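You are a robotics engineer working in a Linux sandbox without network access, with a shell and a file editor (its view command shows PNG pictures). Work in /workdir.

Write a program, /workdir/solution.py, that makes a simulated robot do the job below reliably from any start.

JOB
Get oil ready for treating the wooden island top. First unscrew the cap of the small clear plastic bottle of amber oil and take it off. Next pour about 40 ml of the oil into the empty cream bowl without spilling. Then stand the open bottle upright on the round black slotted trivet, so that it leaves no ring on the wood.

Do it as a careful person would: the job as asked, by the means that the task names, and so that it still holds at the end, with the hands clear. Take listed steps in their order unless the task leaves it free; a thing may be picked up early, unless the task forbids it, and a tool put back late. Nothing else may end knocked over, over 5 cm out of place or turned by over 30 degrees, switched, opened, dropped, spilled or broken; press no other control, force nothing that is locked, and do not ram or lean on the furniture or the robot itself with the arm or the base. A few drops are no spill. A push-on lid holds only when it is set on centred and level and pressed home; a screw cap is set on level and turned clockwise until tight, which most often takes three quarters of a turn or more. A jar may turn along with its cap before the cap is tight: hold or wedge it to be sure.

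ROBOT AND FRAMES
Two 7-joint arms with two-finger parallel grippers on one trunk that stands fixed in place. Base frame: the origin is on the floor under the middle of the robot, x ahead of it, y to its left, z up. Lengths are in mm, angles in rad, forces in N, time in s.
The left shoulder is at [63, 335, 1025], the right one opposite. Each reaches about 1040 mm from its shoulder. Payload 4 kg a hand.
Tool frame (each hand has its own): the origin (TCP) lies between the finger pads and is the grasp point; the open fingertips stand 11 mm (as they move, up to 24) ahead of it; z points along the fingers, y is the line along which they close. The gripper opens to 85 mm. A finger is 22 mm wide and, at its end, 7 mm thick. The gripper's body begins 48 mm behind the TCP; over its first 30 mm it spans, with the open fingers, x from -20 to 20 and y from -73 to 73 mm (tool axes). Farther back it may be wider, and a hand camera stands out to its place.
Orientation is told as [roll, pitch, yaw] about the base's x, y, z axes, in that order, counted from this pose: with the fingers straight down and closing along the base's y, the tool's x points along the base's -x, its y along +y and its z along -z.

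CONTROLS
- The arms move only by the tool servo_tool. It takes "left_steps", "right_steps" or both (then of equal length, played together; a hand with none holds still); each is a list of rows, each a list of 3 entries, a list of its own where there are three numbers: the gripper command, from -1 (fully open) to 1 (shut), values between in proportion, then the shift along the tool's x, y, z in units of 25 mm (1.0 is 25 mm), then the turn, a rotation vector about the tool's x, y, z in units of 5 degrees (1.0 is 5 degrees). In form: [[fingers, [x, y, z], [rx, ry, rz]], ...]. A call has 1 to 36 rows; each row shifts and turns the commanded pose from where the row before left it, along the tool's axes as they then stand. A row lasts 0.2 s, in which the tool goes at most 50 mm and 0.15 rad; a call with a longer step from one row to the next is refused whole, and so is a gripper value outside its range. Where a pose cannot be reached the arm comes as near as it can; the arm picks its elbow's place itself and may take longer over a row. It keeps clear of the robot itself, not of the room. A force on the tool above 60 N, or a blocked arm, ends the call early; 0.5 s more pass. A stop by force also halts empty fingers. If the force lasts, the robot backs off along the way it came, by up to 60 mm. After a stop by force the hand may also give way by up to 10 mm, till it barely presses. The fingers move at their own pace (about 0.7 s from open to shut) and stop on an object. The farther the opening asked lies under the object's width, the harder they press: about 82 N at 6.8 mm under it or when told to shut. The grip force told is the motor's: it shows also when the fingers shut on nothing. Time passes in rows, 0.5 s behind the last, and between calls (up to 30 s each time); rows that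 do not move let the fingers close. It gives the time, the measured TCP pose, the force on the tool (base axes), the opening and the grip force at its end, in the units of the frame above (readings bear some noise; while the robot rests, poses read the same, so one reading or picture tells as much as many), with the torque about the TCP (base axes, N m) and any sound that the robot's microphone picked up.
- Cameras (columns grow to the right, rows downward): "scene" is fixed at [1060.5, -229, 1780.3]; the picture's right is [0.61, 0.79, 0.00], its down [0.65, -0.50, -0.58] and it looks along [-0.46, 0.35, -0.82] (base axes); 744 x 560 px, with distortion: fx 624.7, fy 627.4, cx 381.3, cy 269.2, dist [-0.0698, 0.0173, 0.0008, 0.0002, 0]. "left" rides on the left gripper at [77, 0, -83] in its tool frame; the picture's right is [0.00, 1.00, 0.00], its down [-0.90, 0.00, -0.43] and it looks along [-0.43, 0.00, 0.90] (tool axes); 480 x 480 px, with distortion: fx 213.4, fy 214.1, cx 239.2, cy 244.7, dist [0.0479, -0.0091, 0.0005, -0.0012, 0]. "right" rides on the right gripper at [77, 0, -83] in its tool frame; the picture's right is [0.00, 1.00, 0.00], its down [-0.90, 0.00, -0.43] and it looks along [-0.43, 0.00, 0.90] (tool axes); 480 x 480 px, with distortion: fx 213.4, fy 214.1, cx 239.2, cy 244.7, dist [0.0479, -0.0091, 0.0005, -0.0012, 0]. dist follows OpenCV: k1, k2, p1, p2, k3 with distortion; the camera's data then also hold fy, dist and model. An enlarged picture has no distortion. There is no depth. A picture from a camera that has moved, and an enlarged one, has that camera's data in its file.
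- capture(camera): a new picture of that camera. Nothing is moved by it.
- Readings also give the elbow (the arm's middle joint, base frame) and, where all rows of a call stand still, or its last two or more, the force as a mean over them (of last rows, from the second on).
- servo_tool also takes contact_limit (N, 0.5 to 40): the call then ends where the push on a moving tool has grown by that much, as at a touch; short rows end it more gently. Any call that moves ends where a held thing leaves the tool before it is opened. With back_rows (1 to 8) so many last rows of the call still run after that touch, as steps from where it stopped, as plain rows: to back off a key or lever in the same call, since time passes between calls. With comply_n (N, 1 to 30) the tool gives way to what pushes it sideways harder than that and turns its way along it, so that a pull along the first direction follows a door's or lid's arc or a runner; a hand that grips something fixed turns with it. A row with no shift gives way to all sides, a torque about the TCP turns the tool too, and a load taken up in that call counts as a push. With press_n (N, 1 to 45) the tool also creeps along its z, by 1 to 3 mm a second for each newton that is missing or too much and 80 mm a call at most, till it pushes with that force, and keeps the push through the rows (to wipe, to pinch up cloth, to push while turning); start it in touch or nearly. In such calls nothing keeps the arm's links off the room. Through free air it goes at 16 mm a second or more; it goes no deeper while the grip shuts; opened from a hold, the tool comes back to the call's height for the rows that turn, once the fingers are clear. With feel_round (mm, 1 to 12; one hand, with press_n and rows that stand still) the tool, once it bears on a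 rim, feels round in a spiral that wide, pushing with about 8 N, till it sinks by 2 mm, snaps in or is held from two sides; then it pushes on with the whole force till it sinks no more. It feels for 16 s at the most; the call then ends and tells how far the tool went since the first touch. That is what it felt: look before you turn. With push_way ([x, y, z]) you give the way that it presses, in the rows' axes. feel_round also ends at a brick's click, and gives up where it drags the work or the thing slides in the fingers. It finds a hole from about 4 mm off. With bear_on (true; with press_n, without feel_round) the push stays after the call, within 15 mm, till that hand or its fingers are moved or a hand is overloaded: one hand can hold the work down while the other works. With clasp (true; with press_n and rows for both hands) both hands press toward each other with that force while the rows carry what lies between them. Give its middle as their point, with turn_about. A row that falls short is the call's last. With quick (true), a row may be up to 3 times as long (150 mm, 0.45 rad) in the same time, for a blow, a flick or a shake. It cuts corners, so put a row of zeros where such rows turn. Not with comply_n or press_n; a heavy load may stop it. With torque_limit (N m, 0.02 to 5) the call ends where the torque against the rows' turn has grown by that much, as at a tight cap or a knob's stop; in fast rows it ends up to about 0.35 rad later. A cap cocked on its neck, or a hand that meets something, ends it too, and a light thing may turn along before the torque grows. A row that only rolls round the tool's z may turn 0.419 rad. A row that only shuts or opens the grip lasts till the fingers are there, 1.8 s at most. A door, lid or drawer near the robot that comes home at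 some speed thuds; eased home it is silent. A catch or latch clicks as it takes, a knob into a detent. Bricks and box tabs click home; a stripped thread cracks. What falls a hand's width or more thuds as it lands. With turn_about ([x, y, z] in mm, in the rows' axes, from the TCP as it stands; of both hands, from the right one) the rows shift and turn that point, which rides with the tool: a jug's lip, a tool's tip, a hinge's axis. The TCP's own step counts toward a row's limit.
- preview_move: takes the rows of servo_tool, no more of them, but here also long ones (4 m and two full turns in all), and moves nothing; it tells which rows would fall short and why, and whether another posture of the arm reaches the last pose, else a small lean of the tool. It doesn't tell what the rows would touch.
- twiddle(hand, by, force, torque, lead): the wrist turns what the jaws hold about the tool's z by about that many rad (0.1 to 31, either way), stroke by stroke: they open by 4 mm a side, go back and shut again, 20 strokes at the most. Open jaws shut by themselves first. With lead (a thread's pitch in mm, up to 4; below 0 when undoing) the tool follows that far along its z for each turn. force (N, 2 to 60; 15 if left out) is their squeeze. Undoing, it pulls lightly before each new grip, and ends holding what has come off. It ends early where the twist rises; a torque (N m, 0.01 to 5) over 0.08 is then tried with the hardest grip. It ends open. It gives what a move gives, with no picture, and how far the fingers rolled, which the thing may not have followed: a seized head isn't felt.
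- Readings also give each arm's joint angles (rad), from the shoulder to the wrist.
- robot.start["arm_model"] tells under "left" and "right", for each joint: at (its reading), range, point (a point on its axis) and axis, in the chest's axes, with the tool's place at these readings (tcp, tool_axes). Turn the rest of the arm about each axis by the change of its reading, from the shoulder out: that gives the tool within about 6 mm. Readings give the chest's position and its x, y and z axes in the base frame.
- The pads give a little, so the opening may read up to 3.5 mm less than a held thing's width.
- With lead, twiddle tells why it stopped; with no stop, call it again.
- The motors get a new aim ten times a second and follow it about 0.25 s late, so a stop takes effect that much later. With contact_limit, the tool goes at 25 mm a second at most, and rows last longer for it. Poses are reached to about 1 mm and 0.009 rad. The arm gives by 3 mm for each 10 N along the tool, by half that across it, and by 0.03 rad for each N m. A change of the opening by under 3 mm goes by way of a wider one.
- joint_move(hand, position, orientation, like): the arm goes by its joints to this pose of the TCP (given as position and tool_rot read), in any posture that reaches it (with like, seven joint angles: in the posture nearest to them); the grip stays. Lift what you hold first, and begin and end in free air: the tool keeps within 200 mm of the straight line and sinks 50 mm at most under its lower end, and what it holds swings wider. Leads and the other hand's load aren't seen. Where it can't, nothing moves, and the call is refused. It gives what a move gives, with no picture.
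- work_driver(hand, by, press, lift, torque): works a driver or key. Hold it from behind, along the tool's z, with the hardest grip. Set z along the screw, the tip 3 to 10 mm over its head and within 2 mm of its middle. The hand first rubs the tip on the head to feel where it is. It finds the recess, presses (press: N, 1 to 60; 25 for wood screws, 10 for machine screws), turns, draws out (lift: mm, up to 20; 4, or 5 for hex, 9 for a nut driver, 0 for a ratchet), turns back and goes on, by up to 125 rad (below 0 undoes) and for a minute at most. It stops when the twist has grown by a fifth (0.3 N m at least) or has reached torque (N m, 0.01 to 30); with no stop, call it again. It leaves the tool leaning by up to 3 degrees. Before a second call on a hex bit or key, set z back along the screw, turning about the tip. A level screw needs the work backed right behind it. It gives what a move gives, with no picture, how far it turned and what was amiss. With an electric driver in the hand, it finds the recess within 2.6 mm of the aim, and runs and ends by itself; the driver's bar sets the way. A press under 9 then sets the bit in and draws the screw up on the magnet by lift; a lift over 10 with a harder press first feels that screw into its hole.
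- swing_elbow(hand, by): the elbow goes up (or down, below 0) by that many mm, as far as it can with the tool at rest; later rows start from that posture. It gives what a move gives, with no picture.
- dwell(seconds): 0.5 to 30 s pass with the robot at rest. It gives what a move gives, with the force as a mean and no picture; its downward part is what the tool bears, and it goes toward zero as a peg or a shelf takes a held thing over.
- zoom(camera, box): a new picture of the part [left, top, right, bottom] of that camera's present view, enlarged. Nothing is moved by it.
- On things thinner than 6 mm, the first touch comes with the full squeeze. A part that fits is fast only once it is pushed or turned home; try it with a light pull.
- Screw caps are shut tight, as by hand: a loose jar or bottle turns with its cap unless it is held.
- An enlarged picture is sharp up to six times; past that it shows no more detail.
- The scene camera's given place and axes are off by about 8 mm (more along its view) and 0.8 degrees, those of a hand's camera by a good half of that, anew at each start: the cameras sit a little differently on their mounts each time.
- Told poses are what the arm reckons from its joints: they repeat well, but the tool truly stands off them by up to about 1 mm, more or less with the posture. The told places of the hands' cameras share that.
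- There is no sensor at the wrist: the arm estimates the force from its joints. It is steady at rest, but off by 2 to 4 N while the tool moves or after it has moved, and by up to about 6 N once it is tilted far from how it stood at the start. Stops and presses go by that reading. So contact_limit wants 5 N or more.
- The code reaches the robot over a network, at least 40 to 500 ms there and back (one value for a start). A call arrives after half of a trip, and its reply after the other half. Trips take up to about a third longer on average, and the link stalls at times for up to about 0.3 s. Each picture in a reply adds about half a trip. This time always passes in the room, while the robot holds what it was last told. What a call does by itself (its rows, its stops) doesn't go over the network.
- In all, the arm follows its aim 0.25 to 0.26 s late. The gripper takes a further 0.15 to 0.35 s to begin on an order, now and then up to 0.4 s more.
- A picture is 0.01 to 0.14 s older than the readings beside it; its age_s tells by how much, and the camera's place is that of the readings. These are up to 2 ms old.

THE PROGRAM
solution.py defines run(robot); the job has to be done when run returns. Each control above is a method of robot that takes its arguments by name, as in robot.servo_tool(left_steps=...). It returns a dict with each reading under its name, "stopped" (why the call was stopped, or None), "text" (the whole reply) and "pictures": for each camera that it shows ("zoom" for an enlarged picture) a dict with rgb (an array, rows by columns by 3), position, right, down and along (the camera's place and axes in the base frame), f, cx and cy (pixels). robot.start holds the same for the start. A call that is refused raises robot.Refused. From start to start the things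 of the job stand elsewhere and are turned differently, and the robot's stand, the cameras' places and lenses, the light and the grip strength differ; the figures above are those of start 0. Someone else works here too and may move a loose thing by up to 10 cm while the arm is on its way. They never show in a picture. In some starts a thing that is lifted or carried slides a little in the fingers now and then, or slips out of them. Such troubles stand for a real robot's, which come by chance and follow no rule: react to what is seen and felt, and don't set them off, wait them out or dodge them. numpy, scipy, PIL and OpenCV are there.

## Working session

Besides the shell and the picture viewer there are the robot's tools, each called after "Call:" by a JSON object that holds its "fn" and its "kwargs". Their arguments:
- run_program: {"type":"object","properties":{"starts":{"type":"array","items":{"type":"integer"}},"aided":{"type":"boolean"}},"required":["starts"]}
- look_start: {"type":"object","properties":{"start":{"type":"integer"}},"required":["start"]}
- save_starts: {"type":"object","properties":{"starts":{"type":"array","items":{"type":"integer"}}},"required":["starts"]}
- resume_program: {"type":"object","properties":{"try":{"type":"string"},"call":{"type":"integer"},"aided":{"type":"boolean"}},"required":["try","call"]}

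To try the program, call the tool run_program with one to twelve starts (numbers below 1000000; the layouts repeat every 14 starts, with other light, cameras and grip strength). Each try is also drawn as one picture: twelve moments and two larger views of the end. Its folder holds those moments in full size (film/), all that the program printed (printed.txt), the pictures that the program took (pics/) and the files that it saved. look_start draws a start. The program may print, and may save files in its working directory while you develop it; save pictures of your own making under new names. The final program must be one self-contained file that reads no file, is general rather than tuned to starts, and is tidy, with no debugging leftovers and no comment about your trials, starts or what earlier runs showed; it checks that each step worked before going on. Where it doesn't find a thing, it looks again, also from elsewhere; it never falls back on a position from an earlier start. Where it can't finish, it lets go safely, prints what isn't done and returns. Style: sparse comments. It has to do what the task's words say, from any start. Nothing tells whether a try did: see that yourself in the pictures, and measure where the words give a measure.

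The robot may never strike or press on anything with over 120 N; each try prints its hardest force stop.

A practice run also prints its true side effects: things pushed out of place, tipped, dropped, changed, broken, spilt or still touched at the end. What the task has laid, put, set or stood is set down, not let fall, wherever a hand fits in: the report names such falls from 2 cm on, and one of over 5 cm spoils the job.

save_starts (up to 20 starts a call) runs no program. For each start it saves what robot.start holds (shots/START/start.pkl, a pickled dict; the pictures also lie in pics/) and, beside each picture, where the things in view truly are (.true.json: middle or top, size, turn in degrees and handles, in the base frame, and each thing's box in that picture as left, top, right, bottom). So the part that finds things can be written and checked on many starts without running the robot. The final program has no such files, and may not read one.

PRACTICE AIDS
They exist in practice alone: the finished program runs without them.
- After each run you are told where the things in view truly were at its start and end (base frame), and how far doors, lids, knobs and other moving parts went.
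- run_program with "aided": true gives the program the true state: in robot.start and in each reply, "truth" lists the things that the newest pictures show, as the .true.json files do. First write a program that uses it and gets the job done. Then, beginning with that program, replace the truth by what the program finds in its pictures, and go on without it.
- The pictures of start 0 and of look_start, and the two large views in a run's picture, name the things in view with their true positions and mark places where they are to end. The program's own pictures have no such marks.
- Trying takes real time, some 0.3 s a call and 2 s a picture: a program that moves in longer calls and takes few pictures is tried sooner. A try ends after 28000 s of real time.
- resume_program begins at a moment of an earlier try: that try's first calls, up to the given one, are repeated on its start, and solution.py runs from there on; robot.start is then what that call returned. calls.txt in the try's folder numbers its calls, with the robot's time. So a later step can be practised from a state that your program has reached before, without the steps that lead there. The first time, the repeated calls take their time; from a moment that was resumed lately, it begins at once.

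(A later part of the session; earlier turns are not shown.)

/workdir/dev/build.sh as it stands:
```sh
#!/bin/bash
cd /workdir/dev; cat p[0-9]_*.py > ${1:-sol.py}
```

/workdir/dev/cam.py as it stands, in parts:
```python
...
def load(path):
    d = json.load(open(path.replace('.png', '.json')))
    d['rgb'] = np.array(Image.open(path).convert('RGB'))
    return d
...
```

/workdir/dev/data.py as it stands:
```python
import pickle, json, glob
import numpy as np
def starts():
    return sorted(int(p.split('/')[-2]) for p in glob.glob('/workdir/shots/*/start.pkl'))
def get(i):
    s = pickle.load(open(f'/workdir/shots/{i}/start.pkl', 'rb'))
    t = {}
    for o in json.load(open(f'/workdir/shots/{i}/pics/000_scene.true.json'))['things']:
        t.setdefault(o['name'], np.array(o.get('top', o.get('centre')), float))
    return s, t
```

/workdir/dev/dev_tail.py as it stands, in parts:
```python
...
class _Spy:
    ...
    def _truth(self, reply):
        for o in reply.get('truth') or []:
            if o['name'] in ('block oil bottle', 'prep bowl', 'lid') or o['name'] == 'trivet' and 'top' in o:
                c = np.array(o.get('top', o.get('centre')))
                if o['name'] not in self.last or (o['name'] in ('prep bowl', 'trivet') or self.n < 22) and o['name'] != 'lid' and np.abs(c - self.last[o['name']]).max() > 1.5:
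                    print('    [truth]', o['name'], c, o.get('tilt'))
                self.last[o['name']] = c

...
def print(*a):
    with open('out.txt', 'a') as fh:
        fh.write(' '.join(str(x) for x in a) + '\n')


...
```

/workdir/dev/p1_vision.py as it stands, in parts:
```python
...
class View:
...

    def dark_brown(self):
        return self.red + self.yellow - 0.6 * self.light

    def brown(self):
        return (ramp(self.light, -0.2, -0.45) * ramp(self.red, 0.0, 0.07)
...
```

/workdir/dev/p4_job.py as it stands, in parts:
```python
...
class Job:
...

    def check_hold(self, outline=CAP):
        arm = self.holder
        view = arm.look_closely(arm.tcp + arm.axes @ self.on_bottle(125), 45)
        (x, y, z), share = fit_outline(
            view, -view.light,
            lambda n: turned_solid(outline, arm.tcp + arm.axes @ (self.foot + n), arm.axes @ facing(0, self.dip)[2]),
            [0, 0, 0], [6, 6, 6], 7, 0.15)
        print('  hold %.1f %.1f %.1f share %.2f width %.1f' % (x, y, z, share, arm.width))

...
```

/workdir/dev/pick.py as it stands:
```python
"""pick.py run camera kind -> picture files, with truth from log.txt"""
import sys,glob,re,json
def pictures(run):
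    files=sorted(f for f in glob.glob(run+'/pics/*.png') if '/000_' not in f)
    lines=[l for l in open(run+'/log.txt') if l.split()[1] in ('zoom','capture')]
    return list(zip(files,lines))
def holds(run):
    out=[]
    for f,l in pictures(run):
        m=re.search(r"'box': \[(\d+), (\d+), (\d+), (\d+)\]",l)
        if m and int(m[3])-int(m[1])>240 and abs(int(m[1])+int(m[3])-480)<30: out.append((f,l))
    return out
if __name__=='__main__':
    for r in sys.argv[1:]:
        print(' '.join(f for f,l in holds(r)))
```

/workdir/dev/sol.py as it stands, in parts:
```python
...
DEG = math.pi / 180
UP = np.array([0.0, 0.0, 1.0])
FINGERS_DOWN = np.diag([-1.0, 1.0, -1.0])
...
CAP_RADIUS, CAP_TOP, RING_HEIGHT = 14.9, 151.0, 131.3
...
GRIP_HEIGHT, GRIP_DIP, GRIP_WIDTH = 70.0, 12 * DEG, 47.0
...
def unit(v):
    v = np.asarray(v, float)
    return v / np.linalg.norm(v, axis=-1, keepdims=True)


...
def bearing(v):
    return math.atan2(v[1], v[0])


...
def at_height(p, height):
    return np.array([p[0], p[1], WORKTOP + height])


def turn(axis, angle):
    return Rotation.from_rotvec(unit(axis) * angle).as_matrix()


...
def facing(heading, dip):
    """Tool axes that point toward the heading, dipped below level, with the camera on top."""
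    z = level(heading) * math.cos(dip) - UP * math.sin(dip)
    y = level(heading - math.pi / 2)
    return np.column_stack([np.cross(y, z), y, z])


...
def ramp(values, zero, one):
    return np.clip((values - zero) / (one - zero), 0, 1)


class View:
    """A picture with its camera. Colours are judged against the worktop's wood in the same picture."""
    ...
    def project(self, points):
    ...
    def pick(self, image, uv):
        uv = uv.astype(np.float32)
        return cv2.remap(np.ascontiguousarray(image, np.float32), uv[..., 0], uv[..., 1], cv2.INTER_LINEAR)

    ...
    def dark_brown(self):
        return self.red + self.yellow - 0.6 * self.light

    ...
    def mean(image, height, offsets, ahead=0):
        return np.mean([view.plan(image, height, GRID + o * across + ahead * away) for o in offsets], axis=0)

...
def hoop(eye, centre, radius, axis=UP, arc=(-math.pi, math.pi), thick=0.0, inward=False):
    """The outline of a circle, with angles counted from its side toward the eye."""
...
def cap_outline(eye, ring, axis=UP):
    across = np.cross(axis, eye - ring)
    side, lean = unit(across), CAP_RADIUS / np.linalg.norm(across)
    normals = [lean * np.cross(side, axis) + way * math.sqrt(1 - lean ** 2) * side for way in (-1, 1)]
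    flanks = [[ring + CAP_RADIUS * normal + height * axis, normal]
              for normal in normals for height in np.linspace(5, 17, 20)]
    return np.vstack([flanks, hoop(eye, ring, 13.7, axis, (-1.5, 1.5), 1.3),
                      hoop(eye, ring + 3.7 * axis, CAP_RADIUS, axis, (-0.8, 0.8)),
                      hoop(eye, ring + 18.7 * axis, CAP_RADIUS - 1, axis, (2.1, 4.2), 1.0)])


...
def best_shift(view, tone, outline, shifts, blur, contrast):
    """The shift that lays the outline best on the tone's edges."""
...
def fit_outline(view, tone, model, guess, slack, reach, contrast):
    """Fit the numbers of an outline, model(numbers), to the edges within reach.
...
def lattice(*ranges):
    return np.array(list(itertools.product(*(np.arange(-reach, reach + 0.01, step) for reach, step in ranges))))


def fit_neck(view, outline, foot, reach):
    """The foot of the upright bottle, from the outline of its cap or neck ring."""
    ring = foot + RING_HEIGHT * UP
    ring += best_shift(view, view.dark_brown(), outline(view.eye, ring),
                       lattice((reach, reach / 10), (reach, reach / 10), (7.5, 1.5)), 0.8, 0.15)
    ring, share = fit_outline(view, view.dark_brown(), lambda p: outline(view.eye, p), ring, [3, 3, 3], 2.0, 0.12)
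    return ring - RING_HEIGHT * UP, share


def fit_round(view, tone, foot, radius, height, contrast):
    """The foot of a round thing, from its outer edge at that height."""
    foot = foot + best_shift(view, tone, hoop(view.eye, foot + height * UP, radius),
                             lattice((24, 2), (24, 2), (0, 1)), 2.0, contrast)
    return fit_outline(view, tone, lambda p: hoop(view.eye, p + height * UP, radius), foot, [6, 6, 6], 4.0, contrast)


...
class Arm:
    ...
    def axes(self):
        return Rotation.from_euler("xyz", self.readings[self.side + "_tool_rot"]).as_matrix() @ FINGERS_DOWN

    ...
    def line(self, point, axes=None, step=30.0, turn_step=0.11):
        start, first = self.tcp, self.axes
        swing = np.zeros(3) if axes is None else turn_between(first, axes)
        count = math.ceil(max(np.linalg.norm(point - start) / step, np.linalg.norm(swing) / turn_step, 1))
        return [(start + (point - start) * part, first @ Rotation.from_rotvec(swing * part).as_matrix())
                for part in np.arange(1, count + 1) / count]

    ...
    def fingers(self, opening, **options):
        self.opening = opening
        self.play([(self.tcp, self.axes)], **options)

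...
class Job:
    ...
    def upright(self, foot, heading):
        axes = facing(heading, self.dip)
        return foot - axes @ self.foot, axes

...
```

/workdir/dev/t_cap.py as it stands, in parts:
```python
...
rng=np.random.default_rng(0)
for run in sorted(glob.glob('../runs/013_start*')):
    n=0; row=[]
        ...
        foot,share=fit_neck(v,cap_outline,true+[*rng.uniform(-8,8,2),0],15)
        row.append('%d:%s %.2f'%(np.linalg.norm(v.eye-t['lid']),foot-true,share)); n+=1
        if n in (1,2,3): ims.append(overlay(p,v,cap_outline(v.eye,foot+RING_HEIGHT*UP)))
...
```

View /tmp/a.png

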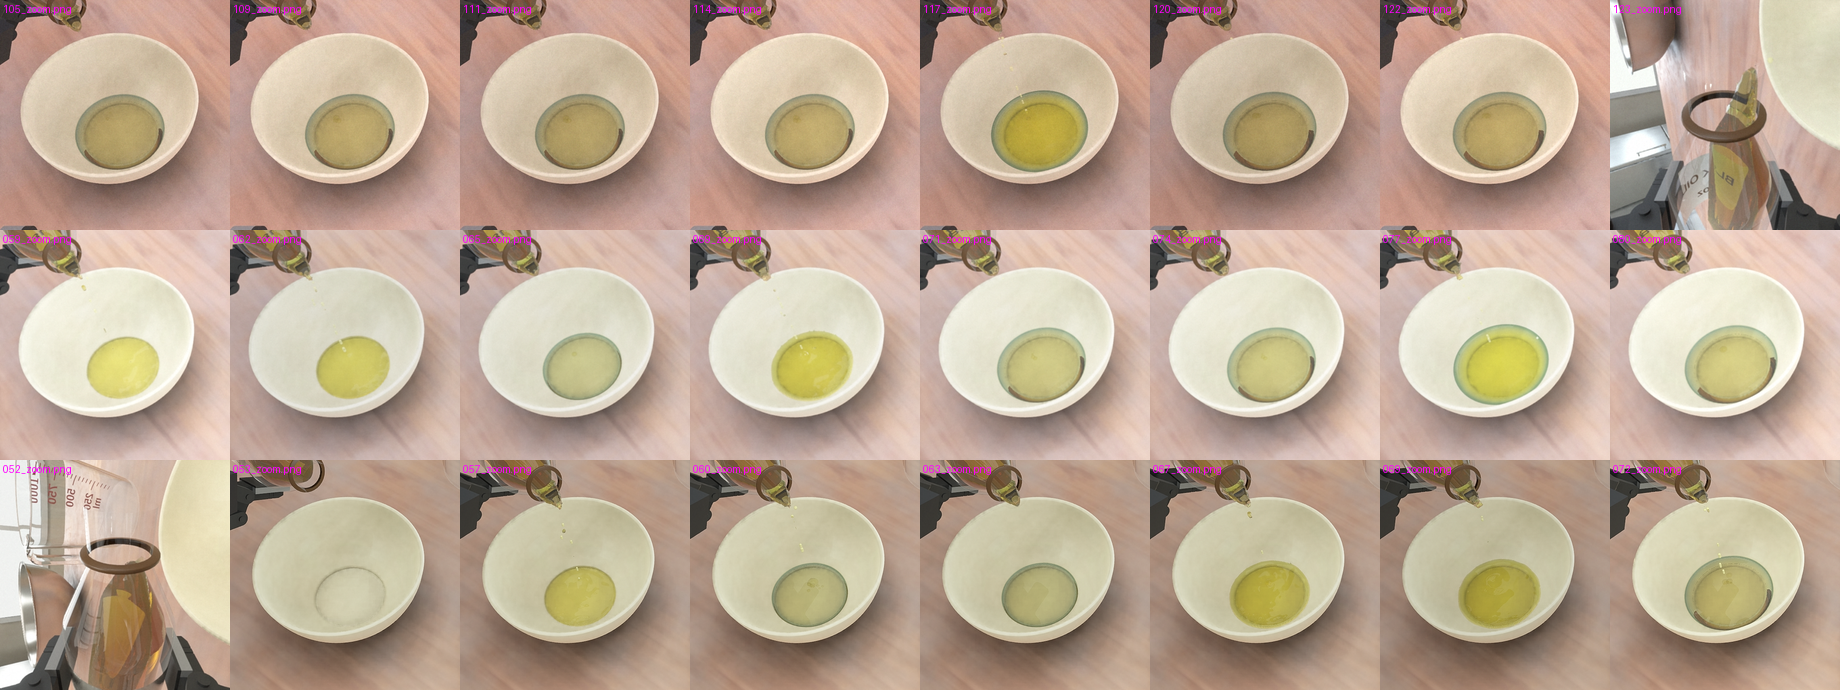

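```bash
cd /workdir/dev; sed -i 's/outline=CAP)/outline=None)/' p4_job.py; ./build.sh; python3 t_cap.py
```

```text
_start1 243:[-4.8  2.1  5.8] 0.88 | 190:[-6.6  2.5  4.8] 0.79 | 252:[-4.4  2.5  5.8] 0.85 | 190:[-5.2  2.6  4.4] 0.89
start10 260:[-12.5  -3.7  13.5] 0.85 | 258:[-12.7  -2.4  13.5] 0.86 | 257:[-12.6  -2.9  13.1] 0.86 | 257:[-12.6  -2.6  13.7] 0.89
start11 262:[-2.9  6.6  1. ] 0.82 | 191:[-4.5  6.1  0.2] 0.93 | 122:[-4.4  5.5 -0.1] 0.88 | 75:[-4.5  4.6 -0.2] 0.73
start13 256:[-1.2 -1.4  1.4] 0.85 | 187:[-2.8 -1.9  1.7] 0.78 | 117:[-2.7 -2.3  1.1] 0.77 | 70:[-1.8 -2.1  0.6] 0.64
_start2 244:[ 3.7 -4.8 -6. ] 0.86 | 182:[ 4.6 -5.3 -5.4] 0.94 | 109:[ 5.7 -4.9 -5.4] 0.91 | 244:[ 4.2 -5.  -6.4] 0.86
_start3 243:[-2.7  2.5  7.4] 0.89 | 189:[-5.9  1.8  7.2] 0.78 | 101:[-4.9  1.2  7.9] 0.77 | 57:[2.1 2.7 3.5] 0.77
_start4 252:[ 8.7 -0.8 -2.8] 0.67 | 242:[ 8.9 -0.9 -3.2] 0.73 | 180:[ 9.9 -3.6 -2.9] 0.90 | 244:[ 8.5 -0.8 -2.8] 0.71
_start5 249:[-1.2  1.7  2.8] 0.87 | 185:[-10.2  -4.    6.1] 0.65 | 249:[-1.6  1.7  3.4] 0.86 | 185:[-2.7  0.1  3.1] 0.79
_start6 249:[-4.3  1.   5.1] 0.84 | 188:[-5.6 -0.3  4.7] 0.78 | 118:[-5.9  0.1  4.4] 0.73 | 251:[-1.8  5.9  6.3] 0.84
_start7 257:[-0.3 -1.3  2.6] 0.78 | 180:[-1.1 -0.7  1.9] 0.90 | 245:[ 0.2 -1.4  2.3] 0.79 | 242:[ 1.2 -1.4  1.2] 0.77
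_start8 237:[ 0.9 -1.1  2.4] 0.86 | 183:[ 0.5 -0.8  2.1] 0.94 | 114:[ 1.5 -1.6  1.7] 0.72 | 66:[ 1.6 -1.4  1.7] 0.82
_start9 244:[-3.8  3.8  1. ] 0.89 | 190:[-5.4  9.4  2.7] 0.66 | 119:[-1.8 -2.9 -1.6] 0.63 | 73:[-1.9  3.5 -2.9] 0.55
0.052179813385009766
```

View /tmp/a.png

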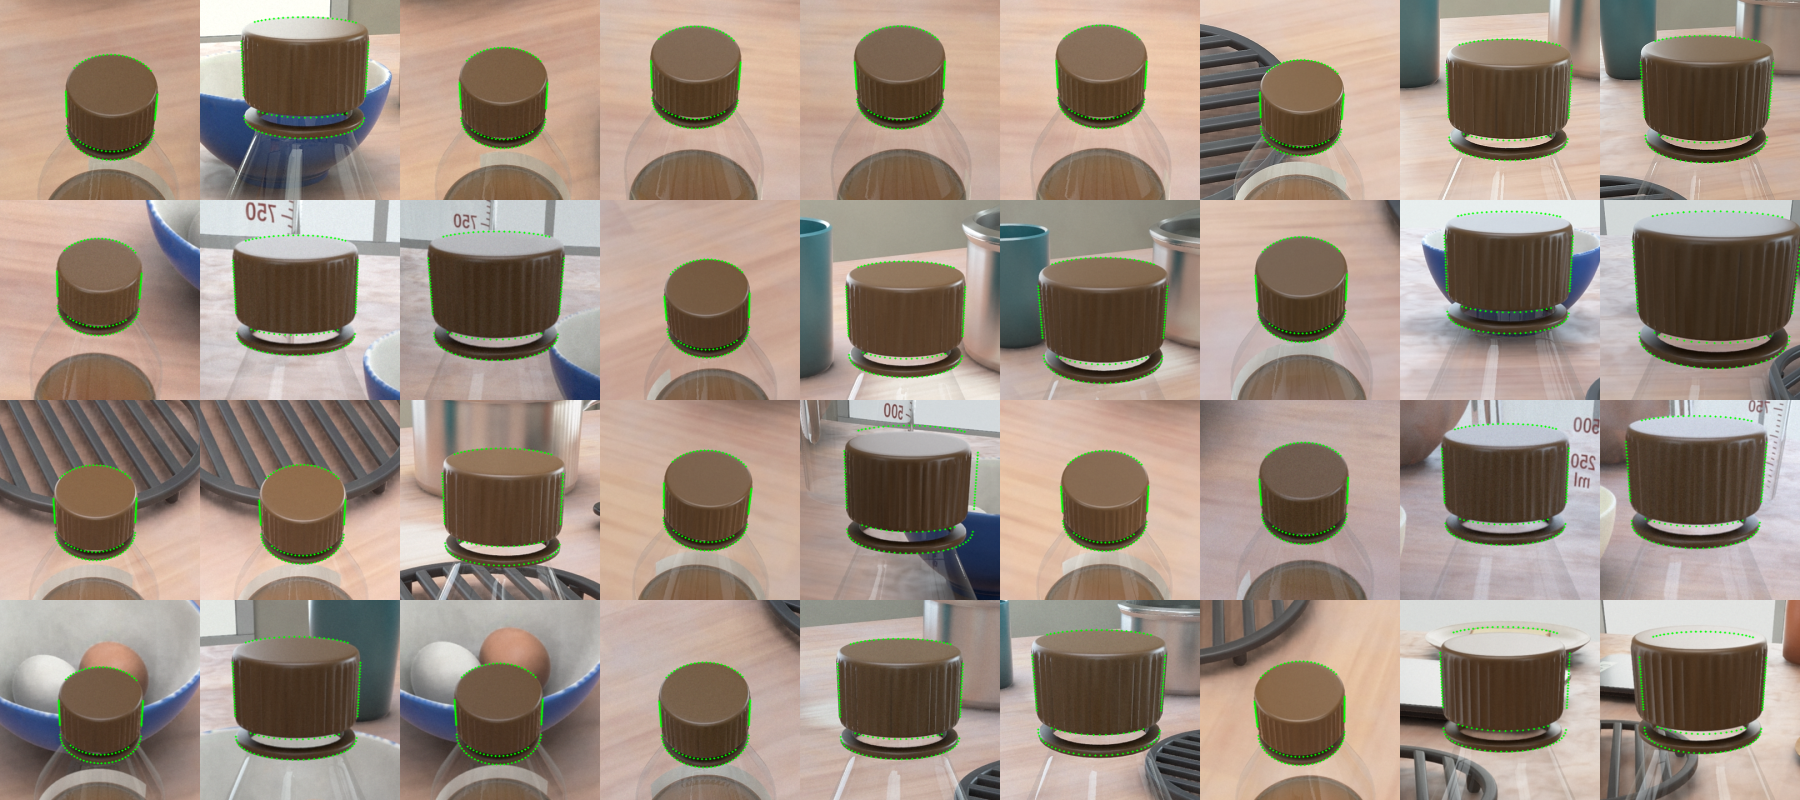

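```bash
cd /workdir/dev; cat > t_tip.py <<'E'
from sol import *
from data import *
import sys
np.set_printoptions(precision=1,suppress=True,linewidth=200)
def finger_outline(eye, tcp, axes, half=42.5):
    rows=[]
    corners=np.array([[-11,0,-14],[-11,0,11],[11,0,11],[11,7,11],[11,7,-14]],float)+[0,half,0]
    for way in (-1,1):
        c=tcp+(corners*[1,way,1])@axes.T
        for a,b in zip(c,c[1:]):
            points=np.linspace(a,b,int(np.linalg.norm(b-a))+2)[1:-1]
            rows.append(np.stack([points,way*unit(np.cross(b-a,eye-points))],axis=1))
    return np.vstack(rows)
ims=[]
for i in (0,3,10,4,7,11):
  for side in ('left','right'):
    s,t=get(i); p=s['pictures'][side]; v=View(p)
    tcp=np.array(s[side+'_position']); axes=Rotation.from_euler('xyz',s[side+'_tool_rot']).as_matrix()@FINGERS_DOWN
    o=finger_outline(v.eye,tcp,axes)
    sh=best_shift(v,-v.light,o,lattice((21,1.5),(21,1.5),(24,2)),0.8,0.15)
    sh,q=fit_outline(v,-v.light,lambda n:finger_outline(v.eye,tcp+n,axes),sh,[3,3,3],2.0,0.12)
    print(i,side,v.axes@sh,'%.2f'%q, axes.T@(v.eye-tcp))
    im=cv2.resize(p['rgb'][240:400,80:400],None,fx=2,fy=2,interpolation=cv2.INTER_CUBIC)
    o=finger_outline(v.eye,tcp+sh,axes)
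    for (u,w),(u2,w2) in zip(v.project(o[::2,0]),v.project(o[::2,0]+2*o[::2,1])): cv2.line(im,(int((u-79.75)*16),int((w-239.75)*16)),(int((u2-79.75)*16),int((w2-239.75)*16)),(0,255,0),1,cv2.LINE_AA,3)
    ims.append(im)
cv2.imwrite('/tmp/a.png',np.vstack([np.hstack(ims[i:i+3]) for i in range(0,9,3)])[...,::-1])
E
python3 t_tip.py
```

```text
0 left [12.6 12.9  6.9] 0.44 [ 76.8  -0.6 -82.8]Traceback (most recent call last):
  File "/workdir/dev/t_tip.py", line 21, in <module>
    sh,q=fit_outline(v,-v.light,lambda n:finger_outline(v.eye,tcp+n,axes),sh,[3,3,3],2.0,0.12)
         ~~~~~~~~~~~^^^^^^^^^^^^^^^^^^^^^^^^^^^^^^^^^^^^^^^^^^^^^^^^^^^^^^^^^^^^^^^^^^^^^^^^^^
  File "/workdir/dev/sol.py", line 292, in fit_outline
    slopes = np.column_stack([20 * ((view.project(model(numbers + nudge)[:, 0]) - pixels) * normals).sum(1)
                                     ~~~~~~~~~~~~~~~~~~~~~~~~~~~~~~~~~~~~~~~~~~~^~~~~~~~
ValueError: operands could not be broadcast together with shapes (151,2) (152,2) 
```

View /tmp/a.png

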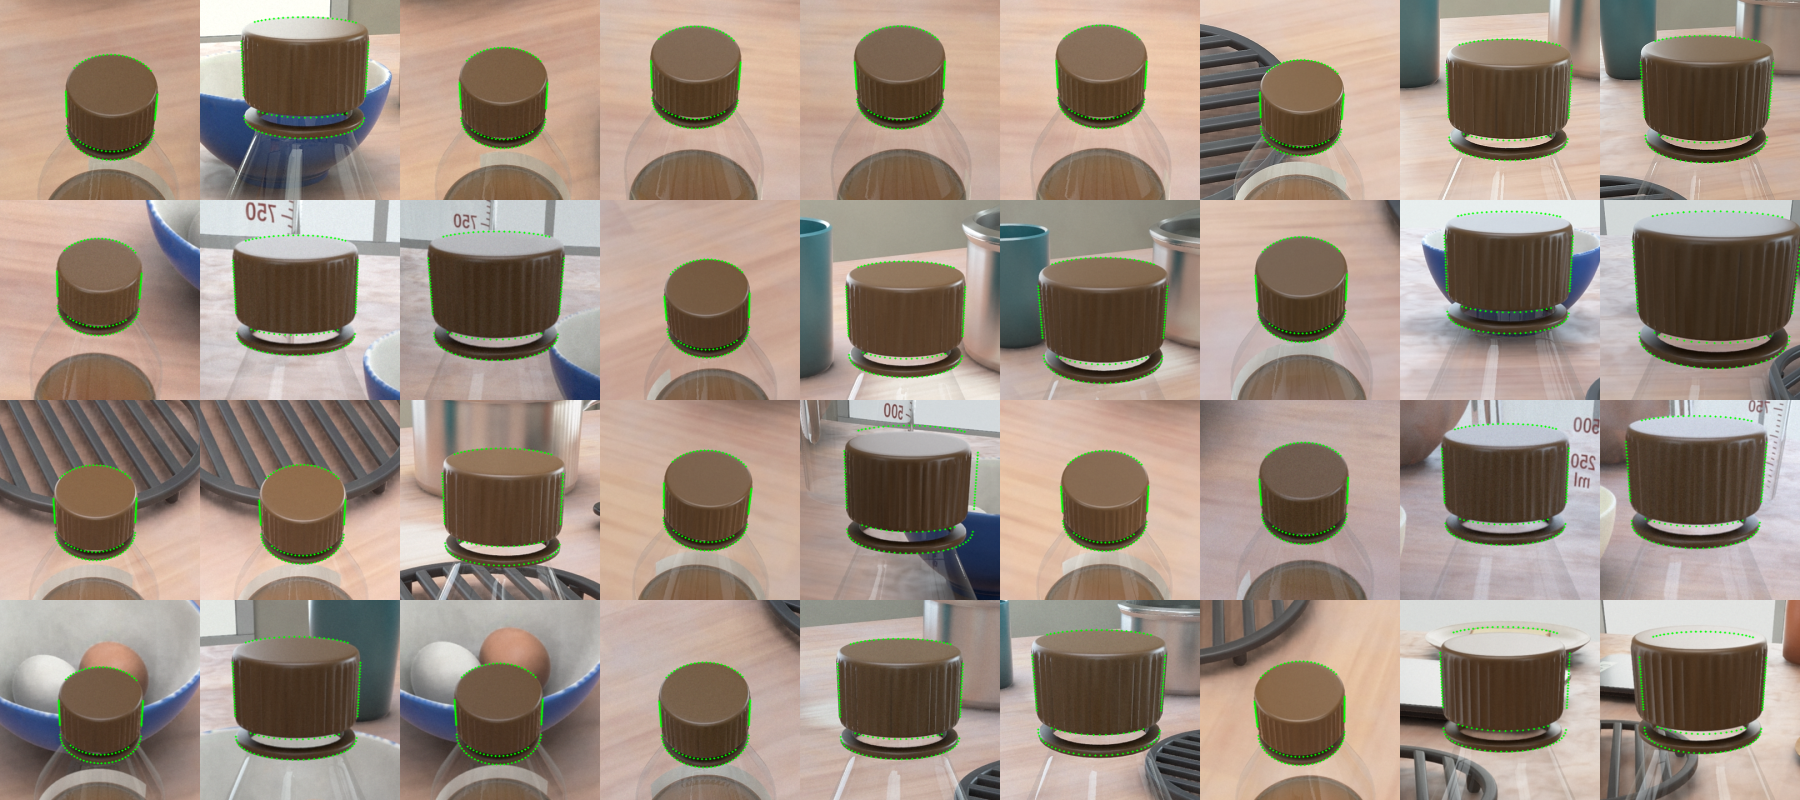

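```bash
cd /workdir/dev; sed -i 's/int(np.linalg.norm(b-a))+2/round(np.linalg.norm(b-a))+2/; s/way\*unit(np.cross(b-a,eye-points))/-way*unit(np.cross(b-a,eye-points))/' t_tip.py; python3 t_tip.py
```

```text
0 left [ 2.2  0.8 -1.9] 0.58 [ 76.8  -0.6 -82.8]
0 right [-1.9 -2.8 -1.3] 0.61 [ 76.7   0.3 -83.2]
3 left [-0.2 -3.9 -8.4] 0.59 [ 76.9   0.3 -82.6]
3 right [  0.1  -1.9 -10.7] 0.60 [ 77.5  -0.4 -83.6]
10 left [  0.6  -1.1 -19.8] 0.46 [ 77.   -0.3 -82.8]
10 right [ 3.7 -2.3 10. ] 0.58 [ 76.2   0.  -83.4]
4 left [-4.1 -2.3  5.3] 0.56 [ 77.2  -0.1 -82.7]
4 right [ 1.2 -4.3 -3.5] 0.59 [ 76.8   0.3 -83.3]
7 left [-0.8 -2.  -1.4] 0.65 [ 76.8  -0.8 -82.6]
7 right [ 2.5 -4.4 -7.3] 0.56 [ 76.6   0.7 -83.9]
11 left [-2.9  2.9 -3.9] 0.59 [ 77.    0.5 -83. ]
11 right [-1.3  2.4 -0.1] 0.59 [ 76.8  -0.5 -83.4]
```

View /tmp/a.png

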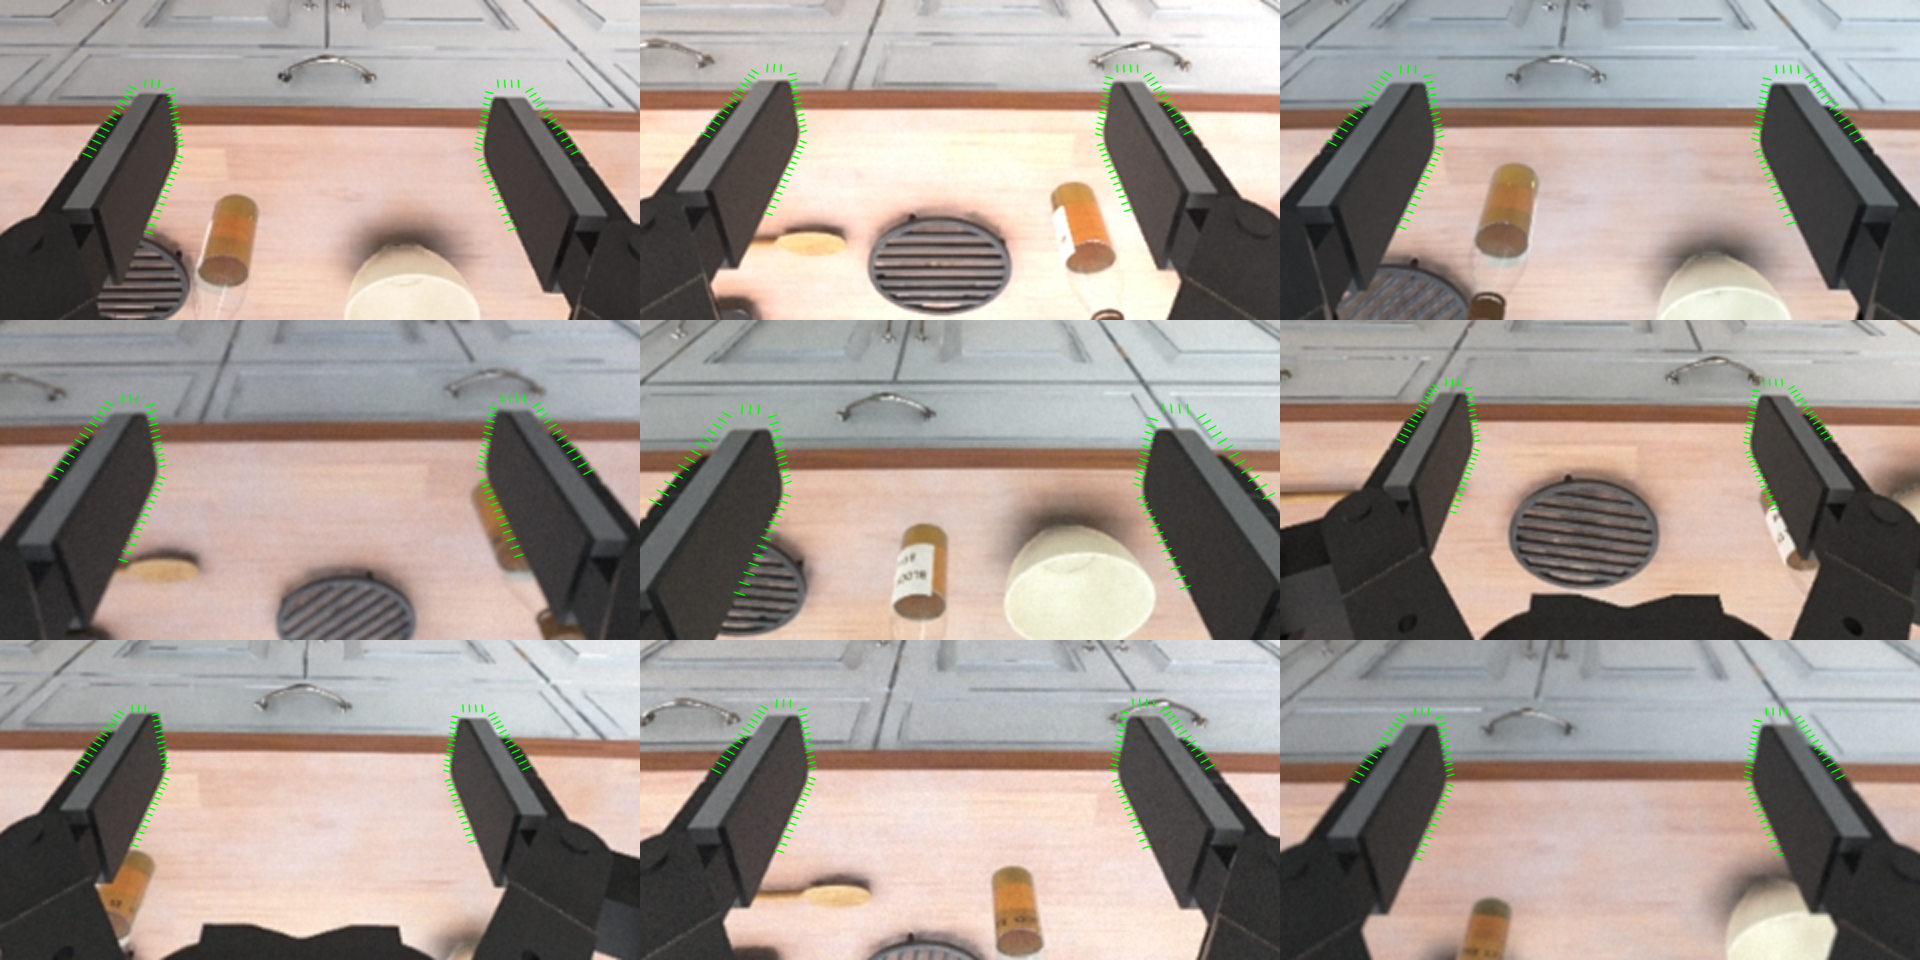

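```bash
cd /workdir/dev; cat > t_tip.py <<'E'
from sol import *
from data import *
import sys, pick, cam, glob
np.set_printoptions(precision=1,suppress=True,linewidth=200)
def finger_outline(eye, tcp, axes, a=11.0, half=42.6):
    rows=[]
    corners=np.array([[-a,half,-22],[-a,half,11],[a,half,11],[a,half,-22]])
    for way in (-1,1):
        c=tcp+(corners*[1,way,1])@axes.T
        for p,q in zip(c,c[1:]):
            points=np.linspace(p,q,26)[2:-2]
            rows.append(np.stack([points,way*unit(np.cross(eye-points,q-p))],axis=1))
    return np.vstack(rows)
out=[];cal={}
A=float(sys.argv[1])
for i in starts():
  for side in ('left','right'):
    s,t=get(i); p=s['pictures'][side]; v=View(p)
    tcp=np.array(s[side+'_position']); axes=Rotation.from_euler('xyz',s[side+'_tool_rot']).as_matrix()@FINGERS_DOWN
    o=finger_outline(v.eye,tcp,axes,A)
    sh=best_shift(v,-v.light,o,lattice((14,2),(14,2),(28,2))@v.axes,0.8,0.15)
    n,q=fit_outline(v,-v.light,lambda n:finger_outline(v.eye,tcp+n[:3],axes,n[3]),[*sh,A],[3,3,3,float(sys.argv[2])],2.0,0.12)
    out.append([*(v.axes@n[:3]),n[3],q*100]); cal[i,side]=v.axes@n[:3]
out=np.array(out); print('mean',out.mean(0),'sd',out.std(0),'min',out.min(0),'max',out.max(0))
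res=[]
for run in sorted(glob.glob('../runs/013_start*')):
    i=int(run.split('start')[1]); row=[]
    for f,l in pick.pictures(run):
        if 'zoom' not in f or int(l.split()[0])>45: continue
        t=dict((a,np.array(b)) for a,b,c in eval(l[l.index(']}')+2:]))
        if 'lid' not in t or abs(t['lid'][2]-1058)>1.5: continue
        p=cam.load(f); v=View(p); v.eye-=cal[i,'left' if "'left'" in l else 'right']@v.axes
        true=at_height(t['lid'],0)
        foot,share=fit_neck(v,cap_outline,true,10)
        h=bearing(v.axes[2]); e=turn(UP,-h)@(foot-true); res.append(e)
        row.append('%d:%s %.2f'%(np.linalg.norm(v.eye-t['lid']),e,share))
        if len(row)>=4: break
    if len(sys.argv)>3: print(run[-7:],' | '.join(row))
print('cap err',np.mean(res,0),np.std(res,0))
E
python3 t_tip.py 11 1; python3 t_tip.py 11 0.01 v
```

```text
mean [-0.5 -1.6 -1.1 11.8 91.8] sd [2.7 2.9 5.9 0.1 1.9] min [ -7.7  -9.4 -19.3  11.5  83.3] max [ 5.4  7.4 16.  12.  96.2]
cap err [-0.3 -0.4 -1.2] [1.9 1.1 1.8]
mean [-0.5 -2.  -1.3 11.  80.9] sd [2.7 2.9 5.9 0.  8.2] min [ -7.6 -10.  -19.5  11.   62.9] max [ 5.3  7.2 15.8 11.  95.5]
_start1 235:[-1.1 -0.4 -1.8] 0.88 | 184:[-2.2 -0.4 -1.9] 0.79 | 244:[-0.6 -0.4 -2. ] 0.85 | 183:[-2.8 -0.3 -1.9] 0.85
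start10 240:[-1.  -1.3 -0.4] 0.86 | 238:[-0.5 -1.3 -0.6] 0.86 | 238:[-0.9 -1.6 -0.6] 0.87 | 237:[-0.5 -1.4 -0.5] 0.89
start11 257:[-1.3  2.1 -0.7] 0.82 | 186:[-2.1  1.1 -1.2] 0.93 | 117:[-1.8  0.7 -1.5] 0.86 | 71:[-1.6 -0.2 -1.6] 0.75
start13 252:[ 1.2 -0.2 -2.2] 0.85 | 184:[-0.2 -0.4 -1.2] 0.78 | 114:[-0.3 -0.9 -1.8] 0.77 | 67:[ 0.5 -0.8 -2.3] 0.64
_start2 253:[-1.7 -0.5 -1.8] 0.85 | 191:[-1.3 -0.5 -2.2] 0.95 | 117:[-0.5  0.4 -2.1] 0.92 | 253:[-1.6 -0.5 -1.8] 0.85
_start3 234:[-0.6  2.1 -2. ] 0.89 | 183:[-1.9  1.1 -2.1] 0.77 | 95:[ 4.9  1.4 -3.7] 0.62 | 51:[ 1.2  1.4 -5.1] 0.65
_start4 259:[-0.4  0.5 -1.2] 0.67 | 249:[-0.3  0.4 -1.5] 0.75 | 188:[ 2.1 -1.3 -2.5] 0.87 | 251:[-0.3  0.4 -1.5] 0.72
_start5 247:[-0.2  0.9  1.3] 0.87 | 183:[-11.2  -1.    4.5] 0.67 | 247:[0.3 0.9 1. ] 0.86 | 183:[ 0.5 -0.3  0.4] 0.78
_start6 241:[ 0.6 -0.7 -1.6] 0.86 | 181:[ 0.3 -1.6 -1.5] 0.78 | 111:[ 0.4 -1.2 -1.9] 0.72 | 243:[ 0.   1.  -0.7] 0.84
_start7 256:[-0.8 -2.  -0.7] 0.79 | 180:[-1.5 -1.8 -1.4] 0.90 | 244:[-0.2 -2.  -1.1] 0.79 | 241:[-0.  -1.7 -1.4] 0.79
_start8 236:[-0.3 -1.6 -0.1] 0.86 | 184:[-0.1 -1.6 -0.9] 0.95 | 114:[ 1.1 -1.7 -1.3] 0.78 | 67:[ 1.  -1.5 -1.3] 0.84
_start9 238:[-1.9 -0.6 -3.6] 0.89 | 186:[-2.4 -0.3 -3. ] 0.75 | 115:[-1.   0.3 -3. ] 0.66 | 69:[ 3.7  0.7 -7.5] 0.61
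cap err [-0.6 -0.3 -1.5] [2.1 1.1 1.6]
```

```bash
cd /workdir/dev; cat > /tmp/t.py <<'E'
import sys; sys.path.insert(0,'/workdir/dev')
from sol import *
import cam, pick
fs=[pick.pictures('../runs/013_start%d'%s)[k][0] for s,k in ((3,3),(9,3),(9,4),(5,2),(4,1),(7,1))]+[pick.holds('../runs/013_start%d'%s)[k][0] for s,k in ((7,9),(9,9),(13,5))]
a=[];b=[];c=[]
for f in fs:
    p=cam.load(f); v=View(p); t=v.dark_brown(); top=np.percentile(cv2.GaussianBlur(t,(0,0),2),99)
    a.append(p['rgb']); b.append(np.dstack([ramp(t,top-1.6,top+0.2)*255]*3).astype(np.uint8))
    t2=np.minimum(v.red+v.yellow,0.25)-v.light-3*np.maximum(-0.1-v.red-v.yellow,0); top=np.percentile(cv2.GaussianBlur(t2,(0,0),2),99)
    c.append(np.dstack([ramp(t2,top-1.6,top+0.2)*255]*3).astype(np.uint8))
cv2.imwrite('/tmp/a.png',cv2.resize(np.vstack([np.hstack(a),np.hstack(b)]),None,fx=0.42,fy=0.42,interpolation=cv2.INTER_AREA)[...,::-1])
E
python3 /tmp/t.py && echo ok
```

```text
ok
```

View /tmp/a.png

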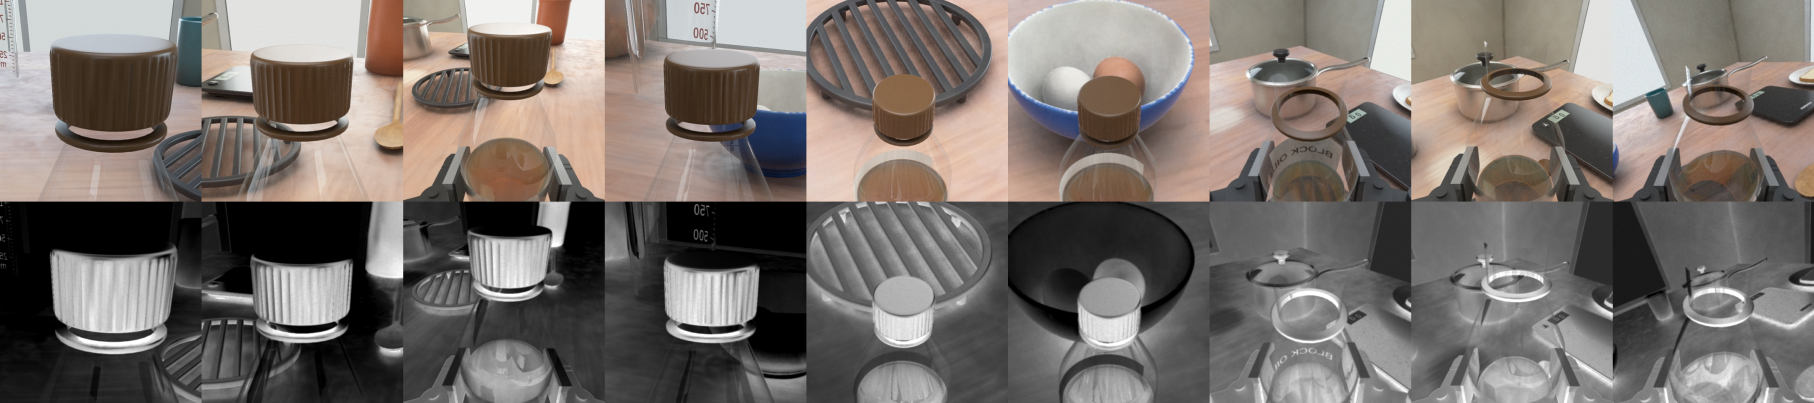

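```bash
cd /workdir/dev; python3 - <<'E'
s=open('p2_fit.py').read()
s=s.replace('''                      hoop(eye, ring + 18.7 * axis, CAP_RADIUS - 1, axis, (2.1, 4.2), 1.0)])
''','''                      hoop(eye, ring + 18.2 * axis, CAP_RADIUS - 0.3, axis, (-1.0, 1.0), inward=True),
                      hoop(eye, ring + 18.7 * axis, CAP_RADIUS - 1, axis, (2.3, 4.0), 1.0)])


def pads_outline(eye, tcp, axes):
    """The inner faces of the wide open fingers."""
    rows = []
    for way in (-1, 1):
        corners = tcp + [[x, 42.6 * way, z] for x, z in ((-11.8, -22), (-11.8, 11), (11.8, 11), (11.8, -22))] @ axes.T
        for start, end in zip(corners, corners[1:]):
            points = np.linspace(start, end, 26)[2:-2]
            rows.append(np.stack([points, way * unit(np.cross(eye - points, end - start))], axis=1))
    return np.vstack(rows)
''')
a=s.index('def fit_neck'); b=s.index('def fit_round')
s=s[:a]+'''def camera_error(view, tcp, axes):
    """How far a hand's camera sits from its told place, in the tool's axes, judged by its own fingers."""
    shift = best_shift(view, -view.light, pads_outline(view.eye, tcp, axes),
                       lattice((14, 2), (14, 2), (28, 2)) @ view.axes, 0.8, 0.15)
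    shift, share = fit_outline(view, -view.light, lambda n: pads_outline(view.eye, tcp + n, axes),
                               shift, [3, 3, 3], 2.0, 0.12)
    return -shift @ axes if share > 0.65 else None


def neck_tone(view, ring):
    """How like the dark brown cap and neck ring each pixel is, with the glints on the cap's ribs filled in."""
    pixels = max(round(0.9 * view.focal[0] / ((ring - view.eye) @ view.axes[2])), 1)
    tone = cv2.morphologyEx(view.red + view.yellow - 0.6 * view.light, cv2.MORPH_CLOSE, np.ones((1, 2 * pixels + 1)))
    return np.maximum(tone, np.percentile(tone, 99) - 1.2)


def fit_neck(view, outline, foot, reach):
    """The foot of the upright bottle, from the outline of its cap or neck ring."""
    ring = foot + RING_HEIGHT * UP
    tone = neck_tone(view, ring)
    ring += best_shift(view, tone, outline(view.eye, ring),
                       lattice((reach, 1.5), (reach, 1.5), (4.5, 1.5)), 0.9, 0.2)
    ring, share = fit_outline(view, tone, lambda p: outline(view.eye, p), ring, [3, 3, 3], 2.0, 0.1)
    return ring - RING_HEIGHT * UP, share


def fit_held_neck(view, outline, tcp, axes, ring, dip):
    """The held bottle's neck ring in the tool's frame, and the tool's dip at which the bottle is upright."""
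    def model(n):
        return outline(view.eye, tcp + axes @ n[:3], axes @ facing(0, n[3])[2])

    tone, fits = neck_tone(view, tcp + axes @ ring), []
    shifts = (lattice((22.5, 1.5), (1.5, 1.5), (18, 1.5)) - [12, 0, 0]) @ axes.T
    for turned in (0, -7 * DEG, 7 * DEG):
        shift = best_shift(view, tone, model(np.r_[ring, dip + turned]), shifts, 0.9, 0.2)
        fits.append(fit_outline(view, tone, model, np.r_[ring + shift @ axes, dip + turned],
                                [3, 2, 3, 4 * DEG], 2.0, 0.1))
    numbers, share = max(fits, key=lambda fit: fit[1])
    return numbers[:3], numbers[3], share


'''+s[b:]
open('p2_fit.py','w').write(s)
s=open('p1_vision.py').read()
s=s.replace('''    def dark_brown(self):
        return self.red + self.yellow - 0.6 * self.light

''','')
open('p1_vision.py','w').write(s)
E
./build.sh; cat > t_cap.py <<'E'
from sol import *
from data import get
import pick, cam, glob, re, sys, time
np.set_printoptions(precision=1,suppress=True,linewidth=200)
rng=np.random.default_rng(0)
E=[];H=[]
for run in sorted(glob.glob('../runs/013_start*')):
    i=int(run.split('start')[1]); s,_=get(i); cal={}; mount={}
    for side in ('left','right'):
        v=View(s['pictures'][side]); tcp=np.array(s[side+'_position']); axes=Rotation.from_euler('xyz',s[side+'_tool_rot']).as_matrix()@FINGERS_DOWN
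        cal[side]=camera_error(v,tcp,axes); mount[side]=((v.eye-tcp)@axes, v.axes@axes)
    row=[]; holds=dict(pick.holds(run)); hrow=[]
    for f,l in pick.pictures(run):
        if 'zoom' not in f: continue
        t=dict((a,(np.array(b),c)) for a,b,c in eval(l[l.index(']}')+2:]))
        side='left' if "'left'" in l else 'right'
        p=cam.load(f); v=View(p); axes=v.axes.T@mount[side][1]; tcp=v.eye-axes@mount[side][0]; v.eye+=axes@cal[side]
        if f in holds:
            capped='lid' in t and abs(np.linalg.norm(t['lid'][0]-t['block oil bottle'][0])-69)<3
            t0=time.time()
            ring,dip,share=fit_held_neck(v,cap_outline if capped else ring_outline,tcp,axes,61.3*facing(0,GRIP_DIP)[2],GRIP_DIP)
            ax=axes@facing(0,dip)[2]; c=tcp+axes@ring-(RING_HEIGHT-74)*ax
            e=(c-t['block oil bottle'][0])@axes; tilt=math.acos(min(ax[2],1))/DEG
            hrow.append('%s%s d%.0f t%.0f/%d %.2f'%('C' if capped else 'R',e.round().astype(int),dip/DEG,tilt,t['block oil bottle'][1],share)); H.append([capped,*e,share])
        elif 'lid' in t and abs(t['lid'][0][2]-1058)<1.5 and int(l.split()[0])<45:
            true=at_height(t['lid'][0],0)
            foot,share=fit_neck(v,cap_outline,true+[*rng.uniform(-9,9,2),0],15)
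            e=turn(UP,-bearing(v.axes[2]))@(foot-true); E.append([*e,share])
            if abs(e).max()>3.5 or share<0.6: print(f,e,share)
    if hrow: print(i,' | '.join(hrow))
E=np.array(E);H=np.array(H); print(len(E),E.mean(0),E.std(0),E[:,3].min(), time.time()-t0)
for k in (0,1): print(H[H[:,0]==k].mean(0),H[H[:,0]==k].std(0))
E
python3 t_cap.py
```

```text
11 C[-3 -2 -8] d6 t6/1 0.78 | C[0 0 9] d19 t8/1 0.69
13 C[-2  1 -1] d10 t2/0 0.77 | C[-2  0 -1] d10 t2/0 0.76 | C[-3  1 -5] d7 t5/0 0.78 | C[-1  1  0] d12 t18/19 0.78 | C[-2  1  0] d12 t18/19 0.63 | R[ -1   2 -12] d7 t16/19 0.64
3 C[-5 -1 -9] d3 t9/0 0.77 | C[-4 -1 -9] d3 t9/0 0.78 | C[-5 -1 -9] d3 t9/0 0.81 | C[-4  0 -4] d9 t16/18 0.70 | C[-3  0 -4] d9 t17/18 0.70 | C[-4  0 -4] d8 t16/18 0.70 | C[-2  0 -3] d10 t2/1 0.72 | C[-3  1 -1] d15 t74/74 0.81 | C[-5  2  0] d14 t93/91 0.58 | C[-2 -1 -4] d14 t2/5 0.75
../runs/013_start4/pics/008_zoom.png [ 0.   0.2 -0.7] 0.5895522388059702
../runs/013_start7/pics/008_zoom.png [ 3.9 -1.8 -3.2] 0.6044776119402985
7 C[-3  1 -5] d6 t5/0 0.74 | C[-3  2 -6] d6 t5/0 0.78 | C[-2  1 -1] d10 t1/0 0.76 | C[-4  1 -6] d5 t15/17 0.66 | C[-4  1 -6] d4 t15/17 0.68 | R[-3  2  4] d11 t18/18 0.66 | R[-3  1  6] d13 t0/0 0.61 | R[-1  2  4] d17 t73/74 0.72 | R[-1  2  0] d14 t87/86 0.71 | R[-4  1  0] d18 t6/8 0.61
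../runs/013_start8/pics/012_zoom.png [ 4.1 -1.3 -1.2] 0.6865671641791045
8 C[-3  2 -8] d4 t8/0 0.77 | C[-1  2 -1] d11 t1/0 0.76 | C[-3  2 -8] d4 t8/0 0.78 | C[-1  2  0] d11 t18/18 0.81 | C[-1  2  0] d11 t18/18 0.74 | R[ 0  4 -8] d8 t17/18 0.69 | R[-1  3 -9] d7 t5/0 0.64 | R[ 1  1 -6] d8 t78/76 0.66 | R[ 0  1 -3] d9 t87/86 0.66 | R[-3  1  6] d13 t1/0 0.69
../runs/013_start9/pics/008_zoom.png [-1.3 -0.8 -3.7] 0.753731343283582
../runs/013_start9/pics/010_zoom.png [ 0.2 -0.4 -3.5] 0.6716417910447762
../runs/013_start9/pics/012_zoom.png [ 0.8 -0.  -2.7] 0.5373134328358209
9 C[-3  0 -3] d9 t3/1 0.64 | C[-7  1 -7] d1 t11/1 0.66 | C[-1  1 -4] d12 t1/1 0.57 | C[-3  0 -2] d10 t17/18 0.83 | C[-3  0 -2] d10 t17/18 0.84 | R[-5 -1  6] d11 t17/18 0.69 | R[-5  0  9] d12 t1/0 0.69 | R[-3  1  2] d10 t77/76 0.81 | R[-3  1  0] d10 t86/85 0.75 | R[-5  0  6] d11 t1/0 0.69
86 [ 0.1 -0.3 -1.   0.7] [1.1 1.  1.2 0.1] 0.5373134328358209 0.150526762008667
[ 0.  -2.3  1.3  0.1  0.7] [0.  1.8 1.1 6.1 0. ]
[ 1.  -2.8  0.5 -3.6  0.7] [0.  1.3 1.1 3.7 0.1]
```

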